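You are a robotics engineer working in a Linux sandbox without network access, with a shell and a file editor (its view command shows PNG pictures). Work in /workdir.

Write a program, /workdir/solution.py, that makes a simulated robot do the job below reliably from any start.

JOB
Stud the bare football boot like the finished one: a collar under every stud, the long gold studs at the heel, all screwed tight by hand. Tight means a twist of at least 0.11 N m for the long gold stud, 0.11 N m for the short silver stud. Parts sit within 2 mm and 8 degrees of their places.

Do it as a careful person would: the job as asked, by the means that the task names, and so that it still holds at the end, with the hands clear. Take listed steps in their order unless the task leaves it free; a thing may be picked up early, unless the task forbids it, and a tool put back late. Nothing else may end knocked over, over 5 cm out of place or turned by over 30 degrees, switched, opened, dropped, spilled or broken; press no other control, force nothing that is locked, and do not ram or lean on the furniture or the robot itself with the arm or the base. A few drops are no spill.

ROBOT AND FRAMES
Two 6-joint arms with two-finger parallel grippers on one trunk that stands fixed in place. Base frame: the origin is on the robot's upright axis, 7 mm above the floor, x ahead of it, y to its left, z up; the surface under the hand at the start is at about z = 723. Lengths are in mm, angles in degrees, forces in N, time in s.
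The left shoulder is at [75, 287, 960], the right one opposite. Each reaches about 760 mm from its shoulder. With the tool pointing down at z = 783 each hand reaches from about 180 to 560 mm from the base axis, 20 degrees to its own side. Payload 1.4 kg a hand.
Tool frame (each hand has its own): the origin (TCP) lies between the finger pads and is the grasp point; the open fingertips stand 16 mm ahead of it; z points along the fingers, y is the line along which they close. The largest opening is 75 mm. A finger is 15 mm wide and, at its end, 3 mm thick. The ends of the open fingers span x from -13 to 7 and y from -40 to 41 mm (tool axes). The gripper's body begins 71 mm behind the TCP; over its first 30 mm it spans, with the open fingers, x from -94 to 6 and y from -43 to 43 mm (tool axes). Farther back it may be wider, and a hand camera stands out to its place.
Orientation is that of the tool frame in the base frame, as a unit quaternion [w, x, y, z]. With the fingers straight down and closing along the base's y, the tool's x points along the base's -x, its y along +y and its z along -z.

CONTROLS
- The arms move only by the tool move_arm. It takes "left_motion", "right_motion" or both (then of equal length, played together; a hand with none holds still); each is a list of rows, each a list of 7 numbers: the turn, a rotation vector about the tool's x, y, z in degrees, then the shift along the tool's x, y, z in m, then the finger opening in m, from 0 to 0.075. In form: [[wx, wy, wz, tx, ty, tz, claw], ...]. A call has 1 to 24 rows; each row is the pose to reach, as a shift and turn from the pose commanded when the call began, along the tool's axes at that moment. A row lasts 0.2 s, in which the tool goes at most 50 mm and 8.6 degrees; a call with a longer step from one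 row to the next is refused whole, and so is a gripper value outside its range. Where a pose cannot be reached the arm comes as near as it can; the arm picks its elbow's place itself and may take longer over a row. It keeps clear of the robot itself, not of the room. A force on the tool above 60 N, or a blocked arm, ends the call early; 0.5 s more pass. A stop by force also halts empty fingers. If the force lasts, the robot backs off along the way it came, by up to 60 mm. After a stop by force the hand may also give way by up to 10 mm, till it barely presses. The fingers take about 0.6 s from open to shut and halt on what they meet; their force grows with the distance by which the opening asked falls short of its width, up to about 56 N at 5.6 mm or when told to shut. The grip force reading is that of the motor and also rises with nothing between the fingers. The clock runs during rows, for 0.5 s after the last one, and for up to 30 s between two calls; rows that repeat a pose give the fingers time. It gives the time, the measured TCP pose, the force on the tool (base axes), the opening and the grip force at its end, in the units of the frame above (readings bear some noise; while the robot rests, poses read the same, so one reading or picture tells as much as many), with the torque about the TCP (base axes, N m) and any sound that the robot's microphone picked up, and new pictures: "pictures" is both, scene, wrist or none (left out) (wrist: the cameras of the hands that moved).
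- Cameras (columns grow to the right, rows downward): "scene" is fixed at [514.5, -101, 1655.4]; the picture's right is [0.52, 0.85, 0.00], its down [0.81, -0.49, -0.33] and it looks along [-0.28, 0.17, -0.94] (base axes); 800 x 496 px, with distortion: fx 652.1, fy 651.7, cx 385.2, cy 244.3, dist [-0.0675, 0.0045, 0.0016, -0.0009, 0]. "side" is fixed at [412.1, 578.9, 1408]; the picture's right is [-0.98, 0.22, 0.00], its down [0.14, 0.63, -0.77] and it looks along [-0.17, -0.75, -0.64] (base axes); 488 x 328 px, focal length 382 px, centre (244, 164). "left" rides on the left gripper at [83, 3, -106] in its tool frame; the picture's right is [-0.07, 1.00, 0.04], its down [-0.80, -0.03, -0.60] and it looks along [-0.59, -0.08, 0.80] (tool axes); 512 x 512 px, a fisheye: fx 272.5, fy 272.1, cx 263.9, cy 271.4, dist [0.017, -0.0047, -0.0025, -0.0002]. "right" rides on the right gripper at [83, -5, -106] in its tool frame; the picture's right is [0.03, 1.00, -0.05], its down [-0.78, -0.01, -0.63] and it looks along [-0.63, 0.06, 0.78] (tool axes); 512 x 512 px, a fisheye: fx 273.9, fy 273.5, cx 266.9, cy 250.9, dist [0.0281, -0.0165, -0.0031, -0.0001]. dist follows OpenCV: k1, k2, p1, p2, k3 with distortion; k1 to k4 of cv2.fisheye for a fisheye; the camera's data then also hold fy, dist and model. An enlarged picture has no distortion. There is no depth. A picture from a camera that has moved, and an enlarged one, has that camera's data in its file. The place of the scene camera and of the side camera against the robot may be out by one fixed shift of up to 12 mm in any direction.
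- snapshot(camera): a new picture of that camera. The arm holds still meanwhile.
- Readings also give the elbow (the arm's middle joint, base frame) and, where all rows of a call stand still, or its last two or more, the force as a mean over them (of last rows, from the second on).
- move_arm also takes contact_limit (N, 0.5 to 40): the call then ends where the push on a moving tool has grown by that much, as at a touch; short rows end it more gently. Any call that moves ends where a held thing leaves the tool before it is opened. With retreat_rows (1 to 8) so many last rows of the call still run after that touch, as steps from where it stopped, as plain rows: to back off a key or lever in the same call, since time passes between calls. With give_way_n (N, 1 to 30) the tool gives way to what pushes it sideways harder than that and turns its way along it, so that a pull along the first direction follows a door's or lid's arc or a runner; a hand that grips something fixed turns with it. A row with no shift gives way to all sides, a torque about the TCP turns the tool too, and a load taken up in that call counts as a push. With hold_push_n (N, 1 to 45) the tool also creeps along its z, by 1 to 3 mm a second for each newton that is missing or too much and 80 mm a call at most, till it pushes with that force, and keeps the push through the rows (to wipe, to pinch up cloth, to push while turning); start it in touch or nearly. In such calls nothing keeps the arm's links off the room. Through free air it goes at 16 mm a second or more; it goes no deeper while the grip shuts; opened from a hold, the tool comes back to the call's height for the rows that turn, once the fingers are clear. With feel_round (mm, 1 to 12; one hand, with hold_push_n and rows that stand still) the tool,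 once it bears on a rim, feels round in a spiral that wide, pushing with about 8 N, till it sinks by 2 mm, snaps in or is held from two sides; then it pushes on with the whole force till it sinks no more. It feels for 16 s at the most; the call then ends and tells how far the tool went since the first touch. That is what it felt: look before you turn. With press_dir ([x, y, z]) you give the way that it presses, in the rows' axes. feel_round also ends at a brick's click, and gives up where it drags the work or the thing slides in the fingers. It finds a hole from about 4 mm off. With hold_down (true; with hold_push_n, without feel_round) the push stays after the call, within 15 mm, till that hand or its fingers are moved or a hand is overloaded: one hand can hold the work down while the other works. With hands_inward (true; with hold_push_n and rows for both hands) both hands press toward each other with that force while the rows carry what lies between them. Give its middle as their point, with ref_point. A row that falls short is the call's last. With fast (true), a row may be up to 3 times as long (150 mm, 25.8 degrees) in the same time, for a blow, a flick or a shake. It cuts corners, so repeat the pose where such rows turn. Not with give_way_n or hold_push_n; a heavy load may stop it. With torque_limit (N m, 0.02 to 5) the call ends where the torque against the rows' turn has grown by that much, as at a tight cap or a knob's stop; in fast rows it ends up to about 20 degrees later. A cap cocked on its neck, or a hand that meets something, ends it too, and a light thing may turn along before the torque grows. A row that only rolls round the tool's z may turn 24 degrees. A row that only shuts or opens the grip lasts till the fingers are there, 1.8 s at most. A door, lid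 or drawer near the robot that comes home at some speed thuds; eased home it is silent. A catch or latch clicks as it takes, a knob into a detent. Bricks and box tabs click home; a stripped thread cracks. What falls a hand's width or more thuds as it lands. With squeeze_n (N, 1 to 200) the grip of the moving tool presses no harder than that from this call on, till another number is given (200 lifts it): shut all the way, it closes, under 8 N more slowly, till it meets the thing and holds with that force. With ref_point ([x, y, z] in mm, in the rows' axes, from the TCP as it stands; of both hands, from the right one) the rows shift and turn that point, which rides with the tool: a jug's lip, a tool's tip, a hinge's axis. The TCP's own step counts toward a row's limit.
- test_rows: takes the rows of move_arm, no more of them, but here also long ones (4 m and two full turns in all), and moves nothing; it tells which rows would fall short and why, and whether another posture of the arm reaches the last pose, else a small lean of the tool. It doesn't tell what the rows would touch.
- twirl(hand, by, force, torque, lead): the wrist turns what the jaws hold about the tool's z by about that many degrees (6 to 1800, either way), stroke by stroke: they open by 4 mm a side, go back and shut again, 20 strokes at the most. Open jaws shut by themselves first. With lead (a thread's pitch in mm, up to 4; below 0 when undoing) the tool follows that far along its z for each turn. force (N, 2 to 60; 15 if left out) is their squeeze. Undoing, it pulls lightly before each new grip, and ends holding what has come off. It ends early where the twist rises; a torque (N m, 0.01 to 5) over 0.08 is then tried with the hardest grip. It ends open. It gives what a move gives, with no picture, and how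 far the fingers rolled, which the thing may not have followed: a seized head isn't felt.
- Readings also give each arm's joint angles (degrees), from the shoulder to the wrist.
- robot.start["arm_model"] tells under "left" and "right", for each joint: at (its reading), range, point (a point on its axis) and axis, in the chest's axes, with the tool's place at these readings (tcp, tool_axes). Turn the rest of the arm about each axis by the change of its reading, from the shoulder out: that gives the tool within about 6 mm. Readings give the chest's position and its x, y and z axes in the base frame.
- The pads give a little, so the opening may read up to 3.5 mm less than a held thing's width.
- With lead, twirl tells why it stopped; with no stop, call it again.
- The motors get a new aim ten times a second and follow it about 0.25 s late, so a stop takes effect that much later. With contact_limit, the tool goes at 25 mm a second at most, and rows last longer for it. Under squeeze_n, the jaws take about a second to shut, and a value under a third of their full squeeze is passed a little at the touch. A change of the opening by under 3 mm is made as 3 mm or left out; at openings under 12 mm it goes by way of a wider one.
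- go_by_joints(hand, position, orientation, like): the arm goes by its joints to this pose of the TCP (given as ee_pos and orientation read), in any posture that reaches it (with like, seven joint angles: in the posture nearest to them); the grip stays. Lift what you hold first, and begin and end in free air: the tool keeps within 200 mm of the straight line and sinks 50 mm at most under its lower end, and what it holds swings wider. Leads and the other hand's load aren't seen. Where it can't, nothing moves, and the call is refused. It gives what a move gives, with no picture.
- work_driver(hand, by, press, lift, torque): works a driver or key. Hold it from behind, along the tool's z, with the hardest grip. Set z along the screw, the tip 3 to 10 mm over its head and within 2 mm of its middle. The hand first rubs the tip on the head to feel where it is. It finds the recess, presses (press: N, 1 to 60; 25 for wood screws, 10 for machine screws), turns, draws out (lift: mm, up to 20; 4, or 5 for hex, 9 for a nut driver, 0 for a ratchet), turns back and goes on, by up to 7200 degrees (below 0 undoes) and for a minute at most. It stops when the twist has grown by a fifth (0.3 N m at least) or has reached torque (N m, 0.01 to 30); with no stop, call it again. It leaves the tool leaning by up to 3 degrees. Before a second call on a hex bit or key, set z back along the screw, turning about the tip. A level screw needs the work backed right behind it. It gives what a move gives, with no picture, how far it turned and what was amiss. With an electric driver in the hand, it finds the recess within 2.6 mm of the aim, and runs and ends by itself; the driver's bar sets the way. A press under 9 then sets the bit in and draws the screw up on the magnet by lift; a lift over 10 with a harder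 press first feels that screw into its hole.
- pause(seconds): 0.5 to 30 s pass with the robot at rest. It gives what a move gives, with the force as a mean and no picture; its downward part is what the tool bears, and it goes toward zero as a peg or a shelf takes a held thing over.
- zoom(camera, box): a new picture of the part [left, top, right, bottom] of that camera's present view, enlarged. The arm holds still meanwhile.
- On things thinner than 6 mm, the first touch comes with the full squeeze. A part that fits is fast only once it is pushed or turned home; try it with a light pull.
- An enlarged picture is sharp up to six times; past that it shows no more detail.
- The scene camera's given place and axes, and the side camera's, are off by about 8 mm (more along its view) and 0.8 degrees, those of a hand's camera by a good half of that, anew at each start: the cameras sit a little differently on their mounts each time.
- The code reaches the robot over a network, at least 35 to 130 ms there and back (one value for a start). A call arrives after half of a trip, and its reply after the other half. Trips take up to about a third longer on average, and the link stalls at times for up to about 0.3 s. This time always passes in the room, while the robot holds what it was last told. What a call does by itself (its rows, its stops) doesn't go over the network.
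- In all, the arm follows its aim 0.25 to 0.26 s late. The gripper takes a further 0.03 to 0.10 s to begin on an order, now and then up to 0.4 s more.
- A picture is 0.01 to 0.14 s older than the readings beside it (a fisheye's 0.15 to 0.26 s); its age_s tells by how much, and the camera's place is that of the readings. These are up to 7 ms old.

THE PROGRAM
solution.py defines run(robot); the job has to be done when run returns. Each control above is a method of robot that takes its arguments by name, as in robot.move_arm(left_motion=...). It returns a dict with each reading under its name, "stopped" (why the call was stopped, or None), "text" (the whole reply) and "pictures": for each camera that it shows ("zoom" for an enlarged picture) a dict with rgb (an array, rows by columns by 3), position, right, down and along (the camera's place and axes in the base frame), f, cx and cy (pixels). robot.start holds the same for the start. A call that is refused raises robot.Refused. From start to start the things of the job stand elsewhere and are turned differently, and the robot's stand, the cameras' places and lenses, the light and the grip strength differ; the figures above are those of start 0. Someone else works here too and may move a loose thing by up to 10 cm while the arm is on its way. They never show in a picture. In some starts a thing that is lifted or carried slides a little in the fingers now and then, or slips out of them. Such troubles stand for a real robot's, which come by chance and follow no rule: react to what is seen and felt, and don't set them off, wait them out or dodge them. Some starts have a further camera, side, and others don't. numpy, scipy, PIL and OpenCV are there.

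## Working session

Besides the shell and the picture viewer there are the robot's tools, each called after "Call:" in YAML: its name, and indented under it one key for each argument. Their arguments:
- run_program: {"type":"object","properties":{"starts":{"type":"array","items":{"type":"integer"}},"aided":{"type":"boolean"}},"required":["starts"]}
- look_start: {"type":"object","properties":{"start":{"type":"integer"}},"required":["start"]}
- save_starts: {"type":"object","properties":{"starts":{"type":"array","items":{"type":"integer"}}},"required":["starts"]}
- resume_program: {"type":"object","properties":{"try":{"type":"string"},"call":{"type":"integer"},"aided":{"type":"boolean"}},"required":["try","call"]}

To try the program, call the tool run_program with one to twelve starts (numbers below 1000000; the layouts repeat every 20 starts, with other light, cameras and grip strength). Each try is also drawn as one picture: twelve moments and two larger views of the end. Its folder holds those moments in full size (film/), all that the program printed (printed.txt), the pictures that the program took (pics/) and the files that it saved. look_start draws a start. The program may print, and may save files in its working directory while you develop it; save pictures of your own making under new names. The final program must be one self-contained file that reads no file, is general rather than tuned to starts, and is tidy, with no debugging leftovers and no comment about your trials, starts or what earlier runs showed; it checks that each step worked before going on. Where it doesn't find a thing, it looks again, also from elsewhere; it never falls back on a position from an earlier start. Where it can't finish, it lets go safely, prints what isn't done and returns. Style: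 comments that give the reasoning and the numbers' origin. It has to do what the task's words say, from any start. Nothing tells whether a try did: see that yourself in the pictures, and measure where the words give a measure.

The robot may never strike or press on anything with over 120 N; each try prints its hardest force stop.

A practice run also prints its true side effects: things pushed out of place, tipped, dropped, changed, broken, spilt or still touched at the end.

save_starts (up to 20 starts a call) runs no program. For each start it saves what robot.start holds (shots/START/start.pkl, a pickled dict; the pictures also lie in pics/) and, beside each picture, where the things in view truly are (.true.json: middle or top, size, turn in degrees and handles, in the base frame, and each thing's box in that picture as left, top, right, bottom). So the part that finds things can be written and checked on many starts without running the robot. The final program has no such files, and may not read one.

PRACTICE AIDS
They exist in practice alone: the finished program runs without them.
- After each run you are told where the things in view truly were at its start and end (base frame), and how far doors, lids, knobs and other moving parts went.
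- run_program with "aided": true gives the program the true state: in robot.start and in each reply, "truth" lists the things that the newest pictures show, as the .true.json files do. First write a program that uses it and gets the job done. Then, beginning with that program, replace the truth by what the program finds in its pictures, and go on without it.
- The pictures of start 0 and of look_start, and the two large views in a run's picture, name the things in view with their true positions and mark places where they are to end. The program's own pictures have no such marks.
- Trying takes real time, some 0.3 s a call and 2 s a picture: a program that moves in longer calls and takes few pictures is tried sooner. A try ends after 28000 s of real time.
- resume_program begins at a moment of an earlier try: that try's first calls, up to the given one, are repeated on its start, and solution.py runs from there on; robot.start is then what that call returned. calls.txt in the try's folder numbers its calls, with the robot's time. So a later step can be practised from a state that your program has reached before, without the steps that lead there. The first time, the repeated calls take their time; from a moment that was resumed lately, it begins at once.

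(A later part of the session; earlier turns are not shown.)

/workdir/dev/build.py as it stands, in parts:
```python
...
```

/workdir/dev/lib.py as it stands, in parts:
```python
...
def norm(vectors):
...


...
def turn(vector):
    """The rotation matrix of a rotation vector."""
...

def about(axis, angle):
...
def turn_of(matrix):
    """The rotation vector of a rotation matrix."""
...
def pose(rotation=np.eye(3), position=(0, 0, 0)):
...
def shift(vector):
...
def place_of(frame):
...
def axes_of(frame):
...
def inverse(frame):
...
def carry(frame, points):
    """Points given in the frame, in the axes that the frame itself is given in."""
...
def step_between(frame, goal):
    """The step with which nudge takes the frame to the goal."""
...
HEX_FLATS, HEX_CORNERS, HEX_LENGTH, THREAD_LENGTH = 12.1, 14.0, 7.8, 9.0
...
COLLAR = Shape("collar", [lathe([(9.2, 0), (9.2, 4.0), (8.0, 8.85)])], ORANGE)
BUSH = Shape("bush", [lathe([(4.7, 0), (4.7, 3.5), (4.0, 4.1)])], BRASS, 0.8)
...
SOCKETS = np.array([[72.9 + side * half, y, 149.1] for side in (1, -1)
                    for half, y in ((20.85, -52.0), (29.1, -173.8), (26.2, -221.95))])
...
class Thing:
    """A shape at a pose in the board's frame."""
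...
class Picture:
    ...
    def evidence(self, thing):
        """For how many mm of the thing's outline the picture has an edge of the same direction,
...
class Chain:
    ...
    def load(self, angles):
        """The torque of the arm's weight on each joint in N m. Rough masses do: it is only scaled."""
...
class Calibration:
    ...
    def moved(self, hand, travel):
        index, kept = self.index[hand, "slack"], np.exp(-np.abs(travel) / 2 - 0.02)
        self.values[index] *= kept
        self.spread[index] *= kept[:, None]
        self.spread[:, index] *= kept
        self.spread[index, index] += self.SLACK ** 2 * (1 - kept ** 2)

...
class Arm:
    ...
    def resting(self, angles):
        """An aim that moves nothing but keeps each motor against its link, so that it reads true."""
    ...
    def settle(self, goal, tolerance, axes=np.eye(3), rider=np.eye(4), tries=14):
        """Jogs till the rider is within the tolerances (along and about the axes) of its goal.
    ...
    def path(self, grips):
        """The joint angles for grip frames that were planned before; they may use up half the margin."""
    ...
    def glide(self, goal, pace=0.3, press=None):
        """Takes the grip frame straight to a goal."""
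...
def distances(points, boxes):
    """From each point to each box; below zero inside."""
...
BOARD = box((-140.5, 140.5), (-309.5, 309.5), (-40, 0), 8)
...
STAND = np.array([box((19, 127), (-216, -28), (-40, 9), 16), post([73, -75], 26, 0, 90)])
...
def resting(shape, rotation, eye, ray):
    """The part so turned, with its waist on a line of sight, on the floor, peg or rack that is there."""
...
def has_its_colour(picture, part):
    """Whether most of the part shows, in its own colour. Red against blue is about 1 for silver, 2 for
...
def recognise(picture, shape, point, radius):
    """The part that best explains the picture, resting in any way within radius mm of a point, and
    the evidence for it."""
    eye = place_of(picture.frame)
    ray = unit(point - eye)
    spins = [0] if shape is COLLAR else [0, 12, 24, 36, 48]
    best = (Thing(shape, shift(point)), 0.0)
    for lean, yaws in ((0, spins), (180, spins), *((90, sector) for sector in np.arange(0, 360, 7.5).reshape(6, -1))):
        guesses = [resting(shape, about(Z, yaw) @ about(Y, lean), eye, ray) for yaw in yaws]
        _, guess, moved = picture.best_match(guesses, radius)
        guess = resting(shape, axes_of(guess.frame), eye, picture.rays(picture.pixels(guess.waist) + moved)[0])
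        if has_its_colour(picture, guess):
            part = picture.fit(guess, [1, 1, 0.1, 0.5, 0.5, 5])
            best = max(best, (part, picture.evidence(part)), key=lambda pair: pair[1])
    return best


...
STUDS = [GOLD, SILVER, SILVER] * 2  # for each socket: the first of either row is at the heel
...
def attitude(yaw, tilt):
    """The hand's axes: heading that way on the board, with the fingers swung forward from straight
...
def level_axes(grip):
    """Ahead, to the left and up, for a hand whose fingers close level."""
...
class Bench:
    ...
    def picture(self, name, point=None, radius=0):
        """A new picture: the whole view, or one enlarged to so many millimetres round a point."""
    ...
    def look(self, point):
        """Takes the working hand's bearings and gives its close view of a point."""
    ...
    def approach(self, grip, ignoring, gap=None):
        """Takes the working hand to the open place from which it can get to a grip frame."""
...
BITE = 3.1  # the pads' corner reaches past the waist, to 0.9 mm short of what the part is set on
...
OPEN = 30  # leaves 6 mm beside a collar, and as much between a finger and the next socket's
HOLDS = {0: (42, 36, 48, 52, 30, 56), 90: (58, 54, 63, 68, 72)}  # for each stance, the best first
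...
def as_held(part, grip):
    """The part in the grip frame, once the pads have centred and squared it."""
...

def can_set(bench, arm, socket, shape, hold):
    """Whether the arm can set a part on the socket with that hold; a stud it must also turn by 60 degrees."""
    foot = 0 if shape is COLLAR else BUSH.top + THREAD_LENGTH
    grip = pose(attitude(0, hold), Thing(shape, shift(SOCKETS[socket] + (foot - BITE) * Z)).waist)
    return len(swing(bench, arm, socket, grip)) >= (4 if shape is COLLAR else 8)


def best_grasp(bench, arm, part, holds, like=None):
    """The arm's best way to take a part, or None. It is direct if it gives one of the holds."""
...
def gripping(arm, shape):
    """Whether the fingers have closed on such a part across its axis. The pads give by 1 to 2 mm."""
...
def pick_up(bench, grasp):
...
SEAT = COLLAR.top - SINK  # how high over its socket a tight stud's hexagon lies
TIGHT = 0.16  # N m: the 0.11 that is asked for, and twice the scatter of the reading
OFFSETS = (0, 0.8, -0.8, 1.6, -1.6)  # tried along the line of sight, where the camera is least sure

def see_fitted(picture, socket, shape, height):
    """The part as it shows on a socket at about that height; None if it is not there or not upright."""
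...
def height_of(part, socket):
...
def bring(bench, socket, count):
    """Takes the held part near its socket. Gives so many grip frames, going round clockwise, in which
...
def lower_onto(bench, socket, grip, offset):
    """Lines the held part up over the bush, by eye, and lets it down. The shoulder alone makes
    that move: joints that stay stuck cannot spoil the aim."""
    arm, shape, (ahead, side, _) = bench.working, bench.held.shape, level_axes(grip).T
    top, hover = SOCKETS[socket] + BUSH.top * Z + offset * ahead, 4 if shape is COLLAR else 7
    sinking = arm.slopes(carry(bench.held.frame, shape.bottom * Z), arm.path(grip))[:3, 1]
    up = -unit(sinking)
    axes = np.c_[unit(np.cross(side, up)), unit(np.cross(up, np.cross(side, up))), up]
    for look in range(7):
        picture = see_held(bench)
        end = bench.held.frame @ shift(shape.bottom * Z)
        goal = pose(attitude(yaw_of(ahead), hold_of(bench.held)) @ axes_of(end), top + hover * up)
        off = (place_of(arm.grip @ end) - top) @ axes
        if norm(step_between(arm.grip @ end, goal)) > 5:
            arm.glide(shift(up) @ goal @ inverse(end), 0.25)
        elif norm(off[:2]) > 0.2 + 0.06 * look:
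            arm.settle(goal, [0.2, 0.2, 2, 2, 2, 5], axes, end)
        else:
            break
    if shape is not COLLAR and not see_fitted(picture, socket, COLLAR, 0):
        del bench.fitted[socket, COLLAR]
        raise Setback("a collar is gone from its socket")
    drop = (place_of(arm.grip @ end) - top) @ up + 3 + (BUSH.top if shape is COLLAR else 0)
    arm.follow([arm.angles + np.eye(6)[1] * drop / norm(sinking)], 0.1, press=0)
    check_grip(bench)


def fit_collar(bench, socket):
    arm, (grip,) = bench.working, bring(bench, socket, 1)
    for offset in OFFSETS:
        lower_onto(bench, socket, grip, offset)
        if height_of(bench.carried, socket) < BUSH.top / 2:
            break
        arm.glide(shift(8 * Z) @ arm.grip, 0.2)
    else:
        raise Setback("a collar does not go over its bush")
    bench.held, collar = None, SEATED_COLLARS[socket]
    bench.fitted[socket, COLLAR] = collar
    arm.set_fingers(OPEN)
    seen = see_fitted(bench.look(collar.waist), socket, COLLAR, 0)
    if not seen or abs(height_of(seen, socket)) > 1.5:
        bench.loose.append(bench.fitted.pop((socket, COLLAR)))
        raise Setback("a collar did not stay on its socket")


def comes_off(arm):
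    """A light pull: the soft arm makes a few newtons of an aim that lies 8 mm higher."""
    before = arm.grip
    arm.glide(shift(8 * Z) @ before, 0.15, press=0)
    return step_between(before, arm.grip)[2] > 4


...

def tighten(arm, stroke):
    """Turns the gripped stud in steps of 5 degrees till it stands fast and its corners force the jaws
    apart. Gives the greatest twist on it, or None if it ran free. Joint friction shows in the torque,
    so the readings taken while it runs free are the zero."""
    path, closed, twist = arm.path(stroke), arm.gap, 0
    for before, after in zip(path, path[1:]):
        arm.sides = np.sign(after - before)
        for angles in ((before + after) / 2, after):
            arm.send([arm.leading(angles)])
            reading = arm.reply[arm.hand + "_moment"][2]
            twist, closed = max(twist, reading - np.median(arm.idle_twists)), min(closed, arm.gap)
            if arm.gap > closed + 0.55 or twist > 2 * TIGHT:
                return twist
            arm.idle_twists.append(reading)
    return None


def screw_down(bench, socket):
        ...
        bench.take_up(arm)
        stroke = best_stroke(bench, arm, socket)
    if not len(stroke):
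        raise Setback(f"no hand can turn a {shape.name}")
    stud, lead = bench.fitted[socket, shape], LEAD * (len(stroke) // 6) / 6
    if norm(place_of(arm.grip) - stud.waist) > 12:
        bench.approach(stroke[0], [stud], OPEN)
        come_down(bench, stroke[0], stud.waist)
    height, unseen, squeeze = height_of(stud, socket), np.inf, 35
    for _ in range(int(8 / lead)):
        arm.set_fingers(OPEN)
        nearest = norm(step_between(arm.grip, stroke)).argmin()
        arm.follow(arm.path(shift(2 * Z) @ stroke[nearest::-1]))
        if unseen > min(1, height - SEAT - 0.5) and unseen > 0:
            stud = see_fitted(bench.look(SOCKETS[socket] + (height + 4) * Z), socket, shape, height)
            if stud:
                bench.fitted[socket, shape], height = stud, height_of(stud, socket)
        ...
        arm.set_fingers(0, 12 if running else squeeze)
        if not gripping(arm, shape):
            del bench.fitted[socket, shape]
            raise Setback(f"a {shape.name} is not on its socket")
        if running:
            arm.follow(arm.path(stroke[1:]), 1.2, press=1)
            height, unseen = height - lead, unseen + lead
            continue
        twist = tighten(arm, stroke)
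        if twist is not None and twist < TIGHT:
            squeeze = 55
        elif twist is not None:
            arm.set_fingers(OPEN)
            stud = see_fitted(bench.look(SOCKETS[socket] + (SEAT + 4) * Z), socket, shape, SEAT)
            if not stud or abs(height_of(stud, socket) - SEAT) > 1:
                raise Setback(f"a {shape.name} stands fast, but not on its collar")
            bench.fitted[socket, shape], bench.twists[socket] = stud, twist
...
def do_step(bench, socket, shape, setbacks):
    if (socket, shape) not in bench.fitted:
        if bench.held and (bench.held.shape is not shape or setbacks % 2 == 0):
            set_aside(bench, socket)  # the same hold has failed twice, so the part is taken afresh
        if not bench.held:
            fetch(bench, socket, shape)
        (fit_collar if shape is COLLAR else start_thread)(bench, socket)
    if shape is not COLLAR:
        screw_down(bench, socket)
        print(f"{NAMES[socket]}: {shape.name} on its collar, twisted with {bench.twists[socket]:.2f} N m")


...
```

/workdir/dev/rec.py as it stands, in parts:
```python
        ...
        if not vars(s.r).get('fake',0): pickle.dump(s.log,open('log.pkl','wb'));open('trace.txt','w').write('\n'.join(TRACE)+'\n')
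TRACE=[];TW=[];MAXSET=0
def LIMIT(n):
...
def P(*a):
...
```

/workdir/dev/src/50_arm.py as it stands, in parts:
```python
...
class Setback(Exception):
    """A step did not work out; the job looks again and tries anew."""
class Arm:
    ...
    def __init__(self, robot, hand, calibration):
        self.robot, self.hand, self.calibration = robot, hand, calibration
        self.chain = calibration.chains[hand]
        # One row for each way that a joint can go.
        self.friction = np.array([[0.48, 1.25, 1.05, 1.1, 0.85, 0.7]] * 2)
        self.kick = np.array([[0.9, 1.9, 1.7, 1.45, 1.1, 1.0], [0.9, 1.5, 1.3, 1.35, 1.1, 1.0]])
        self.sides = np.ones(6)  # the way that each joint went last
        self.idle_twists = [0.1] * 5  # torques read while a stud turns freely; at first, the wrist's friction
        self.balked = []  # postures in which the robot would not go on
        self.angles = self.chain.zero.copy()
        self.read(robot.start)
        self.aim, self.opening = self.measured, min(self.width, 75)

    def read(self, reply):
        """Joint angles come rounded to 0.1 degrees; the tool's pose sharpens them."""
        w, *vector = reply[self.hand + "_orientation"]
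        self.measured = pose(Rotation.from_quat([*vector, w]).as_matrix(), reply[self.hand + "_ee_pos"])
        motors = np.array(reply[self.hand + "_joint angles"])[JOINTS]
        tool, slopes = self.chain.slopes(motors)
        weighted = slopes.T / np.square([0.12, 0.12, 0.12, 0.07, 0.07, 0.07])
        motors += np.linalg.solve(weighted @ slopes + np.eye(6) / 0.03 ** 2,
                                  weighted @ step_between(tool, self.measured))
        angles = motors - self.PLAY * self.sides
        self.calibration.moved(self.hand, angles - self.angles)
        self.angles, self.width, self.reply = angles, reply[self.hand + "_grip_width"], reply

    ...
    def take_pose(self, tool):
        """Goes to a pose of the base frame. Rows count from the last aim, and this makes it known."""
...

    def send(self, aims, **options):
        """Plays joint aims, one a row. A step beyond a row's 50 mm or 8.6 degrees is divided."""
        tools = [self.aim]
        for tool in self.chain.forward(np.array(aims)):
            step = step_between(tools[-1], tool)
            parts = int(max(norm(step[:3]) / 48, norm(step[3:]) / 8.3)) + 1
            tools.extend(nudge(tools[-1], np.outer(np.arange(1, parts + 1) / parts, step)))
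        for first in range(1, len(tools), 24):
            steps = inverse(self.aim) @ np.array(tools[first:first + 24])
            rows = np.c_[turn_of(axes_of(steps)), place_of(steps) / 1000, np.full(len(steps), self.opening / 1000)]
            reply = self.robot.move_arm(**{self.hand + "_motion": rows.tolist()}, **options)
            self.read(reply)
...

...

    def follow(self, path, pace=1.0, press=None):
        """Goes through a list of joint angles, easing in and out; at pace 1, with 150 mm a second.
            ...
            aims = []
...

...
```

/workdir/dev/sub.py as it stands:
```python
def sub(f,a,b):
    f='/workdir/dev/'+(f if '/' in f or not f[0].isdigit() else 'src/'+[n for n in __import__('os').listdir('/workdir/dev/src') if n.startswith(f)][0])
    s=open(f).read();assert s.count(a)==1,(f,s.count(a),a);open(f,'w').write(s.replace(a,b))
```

```bash
cd /workdir && cat > /tmp/e.py <<'E'
from sub import sub
# slack
sub('45','''np.exp(-np.abs(travel) / 2 - 0.02)''','''np.exp(-np.abs(travel) / 2)''')
sub('45','''self.SLACK ** 2 * (1 - kept ** 2)''','''self.SLACK ** 2 * (1.02 - kept ** 2)''')
sub('50','''        self.calibration.moved(self.hand, angles - self.angles)
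        self.angles, self.width, self.reply = angles, reply[self.hand + "_grip_width"], reply''','''        anchor = np.clip(self.anchor, angles - 0.7, angles + 0.7)  # going to and fro on the spot is no travel
        self.calibration.moved(self.hand, anchor - self.anchor)
        self.angles, self.anchor, self.width, self.reply = angles, anchor, reply[self.hand + "_grip_width"], reply''')
sub('50','''        self.angles = self.chain.zero.copy()
''','''        self.anchor = self.chain.zero
''')
# fingers
sub('50','''    def send(self, aims, **options):
        """Plays joint aims, one a row. A step beyond a row's 50 mm or 8.6 degrees is divided."""
''','''    def play(self, steps, **options):
        """One call of move_arm, with steps that count from the last aim."""
        rows = np.c_[turn_of(axes_of(steps)), place_of(steps) / 1000, np.full(len(steps), self.opening / 1000)]
        reply = self.robot.move_arm(**{self.hand + "_motion": rows.tolist()}, **options)
        self.read(reply)
        if reply["stopped"] or "out of reach" in reply["text"]:
            #P P('BALK', self.angles, [l for l in reply['text'].split('\\n') if not l.startswith(('time','left_','right_','chest'))])
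            self.aim = self.measured
            self.balked.append(self.angles)
            if not reply["stopped"]:
                self.take_pose(self.measured)
            raise Setback(f"the {self.hand} arm did not get to its aim: {reply['stopped'] or 'out of reach'}")
        self.aim = self.aim @ steps[-1]

    def send(self, aims):
        """Plays joint aims, one a row. A step beyond a row's 50 mm or 8.6 degrees is divided."""
''')
s=open('/workdir/dev/src/50_arm.py').read()
a=s.index('            steps = inverse(self.aim) @ np.array(tools[first:first + 24])');b=s.index('    def follow(')
s=s[:a]+'''            self.play(inverse(self.aim) @ np.array(tools[first:first + 24]))

    def set_fingers(self, gap, squeeze=200):
        self.opening = float(np.clip(gap * self.calibration.scale, 0, 75))
        for _ in range(3):
            self.play(pose()[None], squeeze_n=squeeze)
            if abs(self.width - self.opening) < 1.5 or self.reply[self.hand + "_grip_force"] > min(0.8 * squeeze, 30):
                break

'''+s[b:]
open('/workdir/dev/src/50_arm.py','w').write(s)
E
dev/py /tmp/e.py
cat > /tmp/a.py <<'E'
import pickle,sys
L=pickle.load(open('runs/017_start2/log.pkl','rb'));t=None
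o=[]
for i,(n,kw,d,_) in enumerate(L):
    if isinstance(d,str) or 'time' not in d: continue
    if 'squeeze_n' in kw and i<240: o.append((kw['squeeze_n'],d['right_grip_width'],d['right_grip_force']))
print(o[:50])
E
dev/py /tmp/a.py
```

```text
[(24, 12.9, 20.3), (24, 12.9, 20.6), (200, 26.9, 0.0), (24, 12.9, 24.6), (24, 12.9, 24.2), (200, 30.3, 0.1), (12, 11.9, 11.2), (12, 11.6, 10.5), (12, 11.6, 10.4), (200, 30.6, 0.1), (12, 12.6, 0.1), (12, 11.6, 12.1), (12, 11.6, 12.4), (200, 30.6, 0.1), (12, 12.6, 0.3), (12, 11.6, 12.4), (12, 11.6, 12.7), (200, 30.6, 0.0), (12, 12.2, 4.5), (12, 11.6, 11.7), (12, 11.6, 11.9), (200, 30.6, 0.2), (12, 12.2, 4.5), (12, 11.6, 12.7), (12, 11.6, 13.2), (200, 30.6, 0.1), (12, 13.3, 0.1), (12, 11.6, 12.6), (12, 11.6, 12.4), (200, 30.6, 0.0), (12, 12.6, 0.3), (12, 11.6, 11.8), (12, 11.6, 13.2), (200, 30.6, 0.0), (12, 12.9, 0.0), (12, 11.6, 10.5), (12, 11.6, 10.2), (200, 30.6, 0.1), (12, 12.2, 4.9), (12, 11.6, 11.9), (12, 11.6, 11.7), (200, 30.6, 0.1), (12, 13.3, 0.0), (12, 11.6, 12.7), (12, 11.6, 12.7), (200, 30.6, 0.0), (12, 13.3, 0.1), (12, 11.6, 12.0), (12, 11.6, 12.5), (200, 30.6, 0.0)]
```

```bash
cd /workdir && cat > /tmp/e.py <<'E'
from sub import sub
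sub('50','min(0.8 * squeeze, 30)','min(0.7 * squeeze, 30)')
sub('50','''            self.balked.append(self.angles)
            if not reply["stopped"]:
''','''            if not reply["stopped"]:
                self.balked.append(self.angles)
''')
sub('50','''    def set_fingers(self''','''    def relax(self):
        self.send([self.resting(self.angles)])

    def set_fingers(self''')
sub('65','''    for lean, yaws in ((0, spins), (180, spins), *((90, sector) for sector in np.arange(0, 360, 7.5).reshape(6, -1))):
''','''    # By the edge of the board or of the boot's stand, either end of a stud may lie up on that step.
    by_step = shape is not COLLAR and np.abs(distances(np.r_[point[:2], -20], np.array([BOARD, STAND[0]]))).min() < 19
    lying = itertools.product((90, 110, 67) if by_step else [90], np.arange(0, 360, 7.5).reshape(6, -1))
    for lean, yaws in ((0, spins), (180, spins), *lying):
''')
sub('65','''            best = max(best, (part, picture.evidence(part)), key''','''            best = max(best, (part, picture.evidence(part) * (0.85 if lean % 90 else 1)), key''')
sub('80','''def can_set(bench, arm, socket, shape, hold):
    """Whether the arm can set a part on the socket with that hold; a stud it must also turn by 60 degrees."""
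    foot = 0 if shape is COLLAR else BUSH.top + THREAD_LENGTH
    grip = pose(attitude(0, hold), Thing(shape, shift(SOCKETS[socket] + (foot - BITE) * Z)).waist)
''','''def set_on(socket, shape):
    """A part as it stands on a socket before any turn."""
    return Thing(shape, shift(SOCKETS[socket] + (0 if shape is COLLAR else BUSH.top + THREAD_LENGTH) * Z))


def can_set(bench, arm, socket, shape, hold):
    """Whether the arm can set a part on the socket with that hold; a stud it must also turn by 60 degrees."""
    grip = pose(attitude(0, hold), set_on(socket, shape).waist - BITE * Z)
''')
sub('90','''    bench.fitted[socket, COLLAR] = collar
    arm.set_fingers(OPEN)
''','''    bench.fitted[socket, COLLAR] = collar
    arm.relax()
    arm.set_fingers(OPEN)
''')
sub('90','''        bench.loose.append(bench.fitted.pop((socket, COLLAR)))
''','''        del bench.fitted[socket, COLLAR]
''')
s=open('/workdir/dev/src/90_fitting.py').read()
a=s.index('def comes_off(');b=s.index('def tighten(');c=s.index('    height, unseen, squeeze = ');d=s.index('        twist = tighten(arm, stroke)')
s=s[:a]+'''def comes_off(bench, socket):
    """A light pull on a gripped stud: the soft arm makes a few newtons of an aim that lies 8 mm higher."""
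    arm, before = bench.working, bench.working.grip
    arm.glide(shift(8 * Z) @ before, 0.15, press=0)
    #P P('   pull', step_between(before, arm.grip), arm.gap)
    if step_between(before, arm.grip)[2] < 4:
        arm.relax()
        return False
    bench.held = as_held(bench.fitted.pop((socket, STUDS[socket])), before)
    return True


def start_thread(bench, socket):
    """Stands the held stud on its bush and turns it, pressing lightly, till the thread has caught."""
    arm, shape, grips = bench.working, bench.held.shape, bring(bench, socket, 7)
    for offset in OFFSETS:
        lower_onto(bench, socket, grips[0], offset)
        # From here on the stud may be fast, and whatever goes wrong, the hand must let go before it leaves.
        bench.fitted[socket, shape], bench.held = bench.carried, None
        tip = carry(bench.fitted[socket, shape].frame, shape.bottom * Z)
        #P g = arm.grip
        arm.follow(arm.path(pose(about(Z, -10.0 * np.arange(1, 7)), tip) @ shift(-tip) @ arm.grip), press=3)
        #P P('   turned', carry(arm.grip @ inverse(g), tip) - SOCKETS[socket] - BUSH.top * Z, arm.gap)
        if not comes_off(bench, socket):
            return
    raise Setback(f"the thread of a {shape.name} does not catch")


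def fit_part(bench, socket, shape):
    """Puts the held part on its socket. One that is lost on the way may have dropped there, straight
    or askew; it is then taken up again for the next try."""
    try:
        (fit_collar if shape is COLLAR else start_thread)(bench, socket)
    except Setback as trouble:
        #P P('  trouble', trouble)
        arm, part = bench.working, set_on(socket, shape)
        if (socket, shape) not in bench.fitted and (arm.gap < 4 or not bench.held):
            bench.held = None
            bench.loose.append(part)
            arm.set_fingers(OPEN)
            grasp = best_grasp(bench, arm, part, HOLDS[0])
            if grasp:
                bench.approach(grasp.grip, [part], grasp.gap)
                if has_its_colour(bench.look(part.waist), part):
                    pick_up(bench, grasp)
        raise trouble


'''+s[b:c]+'''    height, unseen, squeeze = height_of(stud, socket), 0, 35
    for count in range(int(8 / lead)):
        arm.set_fingers(OPEN)
        nearest = norm(step_between(arm.grip, stroke)).argmin()
        arm.follow(arm.path(shift(np.outer(np.minimum(np.arange(nearest, -1, -1), 2), Z)) @ stroke[nearest::-1]), BRISK)
        stalled = False
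        if count == 0 or unseen > np.clip(height - SEAT - 0.5, 0, 1):
            stud = see_fitted(bench.look(SOCKETS[socket] + (height + 4) * Z), socket, shape, height)
            stalled = not stud or (unseen > 0.5 and height_of(stud, socket) > height + 0.6 * unseen)
            if stud:
                bench.fitted[socket, shape], height = stud, height_of(stud, socket)
            unseen = 0
        running = height - SEAT > lead and not stalled
        arm.settle(stroke[0], np.array([1, 0.8, 1, 2, 2, 3]) * (1.6 if running else 1), level_axes(stroke[0]))
        arm.set_fingers(0, 12 if running else squeeze)
        #P P('   closed', arm.gap, 'height', height, running, arm.reply['time'])
        if not gripping(arm, shape):
            del bench.fitted[socket, shape]
            raise Setback(f"a {shape.name} is not on its socket")
        if stalled and comes_off(bench, socket):
            raise Setback(f"the thread of a {shape.name} has not caught")
        if running:
            arm.follow(arm.path(stroke[1:]), BRISK, press=1)
            #P P('   ran', step_between(stroke[-1], arm.grip), arm.gap, arm.reply[arm.hand + '_moment'][2])
            height, unseen = height - lead, unseen + lead
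            continue
'''+s[d:]
s=s.replace('''OFFSETS = (0''','''BRISK = 1.35  # the pace at which a stroke takes nearly the 8.6 degrees that a row allows
OFFSETS = (0''')
open('/workdir/dev/src/90_fitting.py','w').write(s)
sub('95','''        (fit_collar if shape is COLLAR else start_thread)(bench, socket)''','''        fit_part(bench, socket, shape)''')
sub('rec.py','MAXSET=0','MAXSET=7')
E
dev/py /tmp/e.py; python3 dev/build.py dev; cat dev/t6.py; python3 -m pyflakes dev/lib.py 2>&1 | head
```

```text
from replay import *
def load(s):
    d=f'/workdir/runs/013_start{s}';out,vals=pickle.load(open(d+'/keep.pkl','rb'));F=Fake(d);cal=Calibration(F.start);cal.values=vals;pics=[]
    for k,name,frame,pt,grips in out:
        p=Picture(list(F.get(k)['pictures'].values())[0]);p.frame=frame;p.name=name;p.pt=pt;p.k=k
        p.screens=SOLES+FINISHED_STUDS+[Thing(sh[0],g@shift(sd*gap/2*Y)) for g,gap in grips for sd,sh in FINGERS.items()];pics.append(p)
    B,sc=board(s);Bi=inverse(nudge(pose(),B));T=[(t['name'],carry(Bi,t['centre'])/sc,t['tilt']) for t in truth(s) if t['name'].endswith('stud')]
    return pics,T,cal
if __name__=='__main__':
    ims=[]
    for s in (3,4,6,12,13,18):
        pics,T,cal=load(s);print(s,cal.scale,board(s)[1],open(f'/workdir/runs/013_start{s}/trace.txt').read().split('\n'),[t[2] for t in T])
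        for i in (2,5): ims.append(cv2.resize(np.uint8(pics[i].rgb[:,:,::-1]),(500,310),interpolation=cv2.INTER_AREA))
    show(ims,3)
python3.13: No module named pyflakes
```

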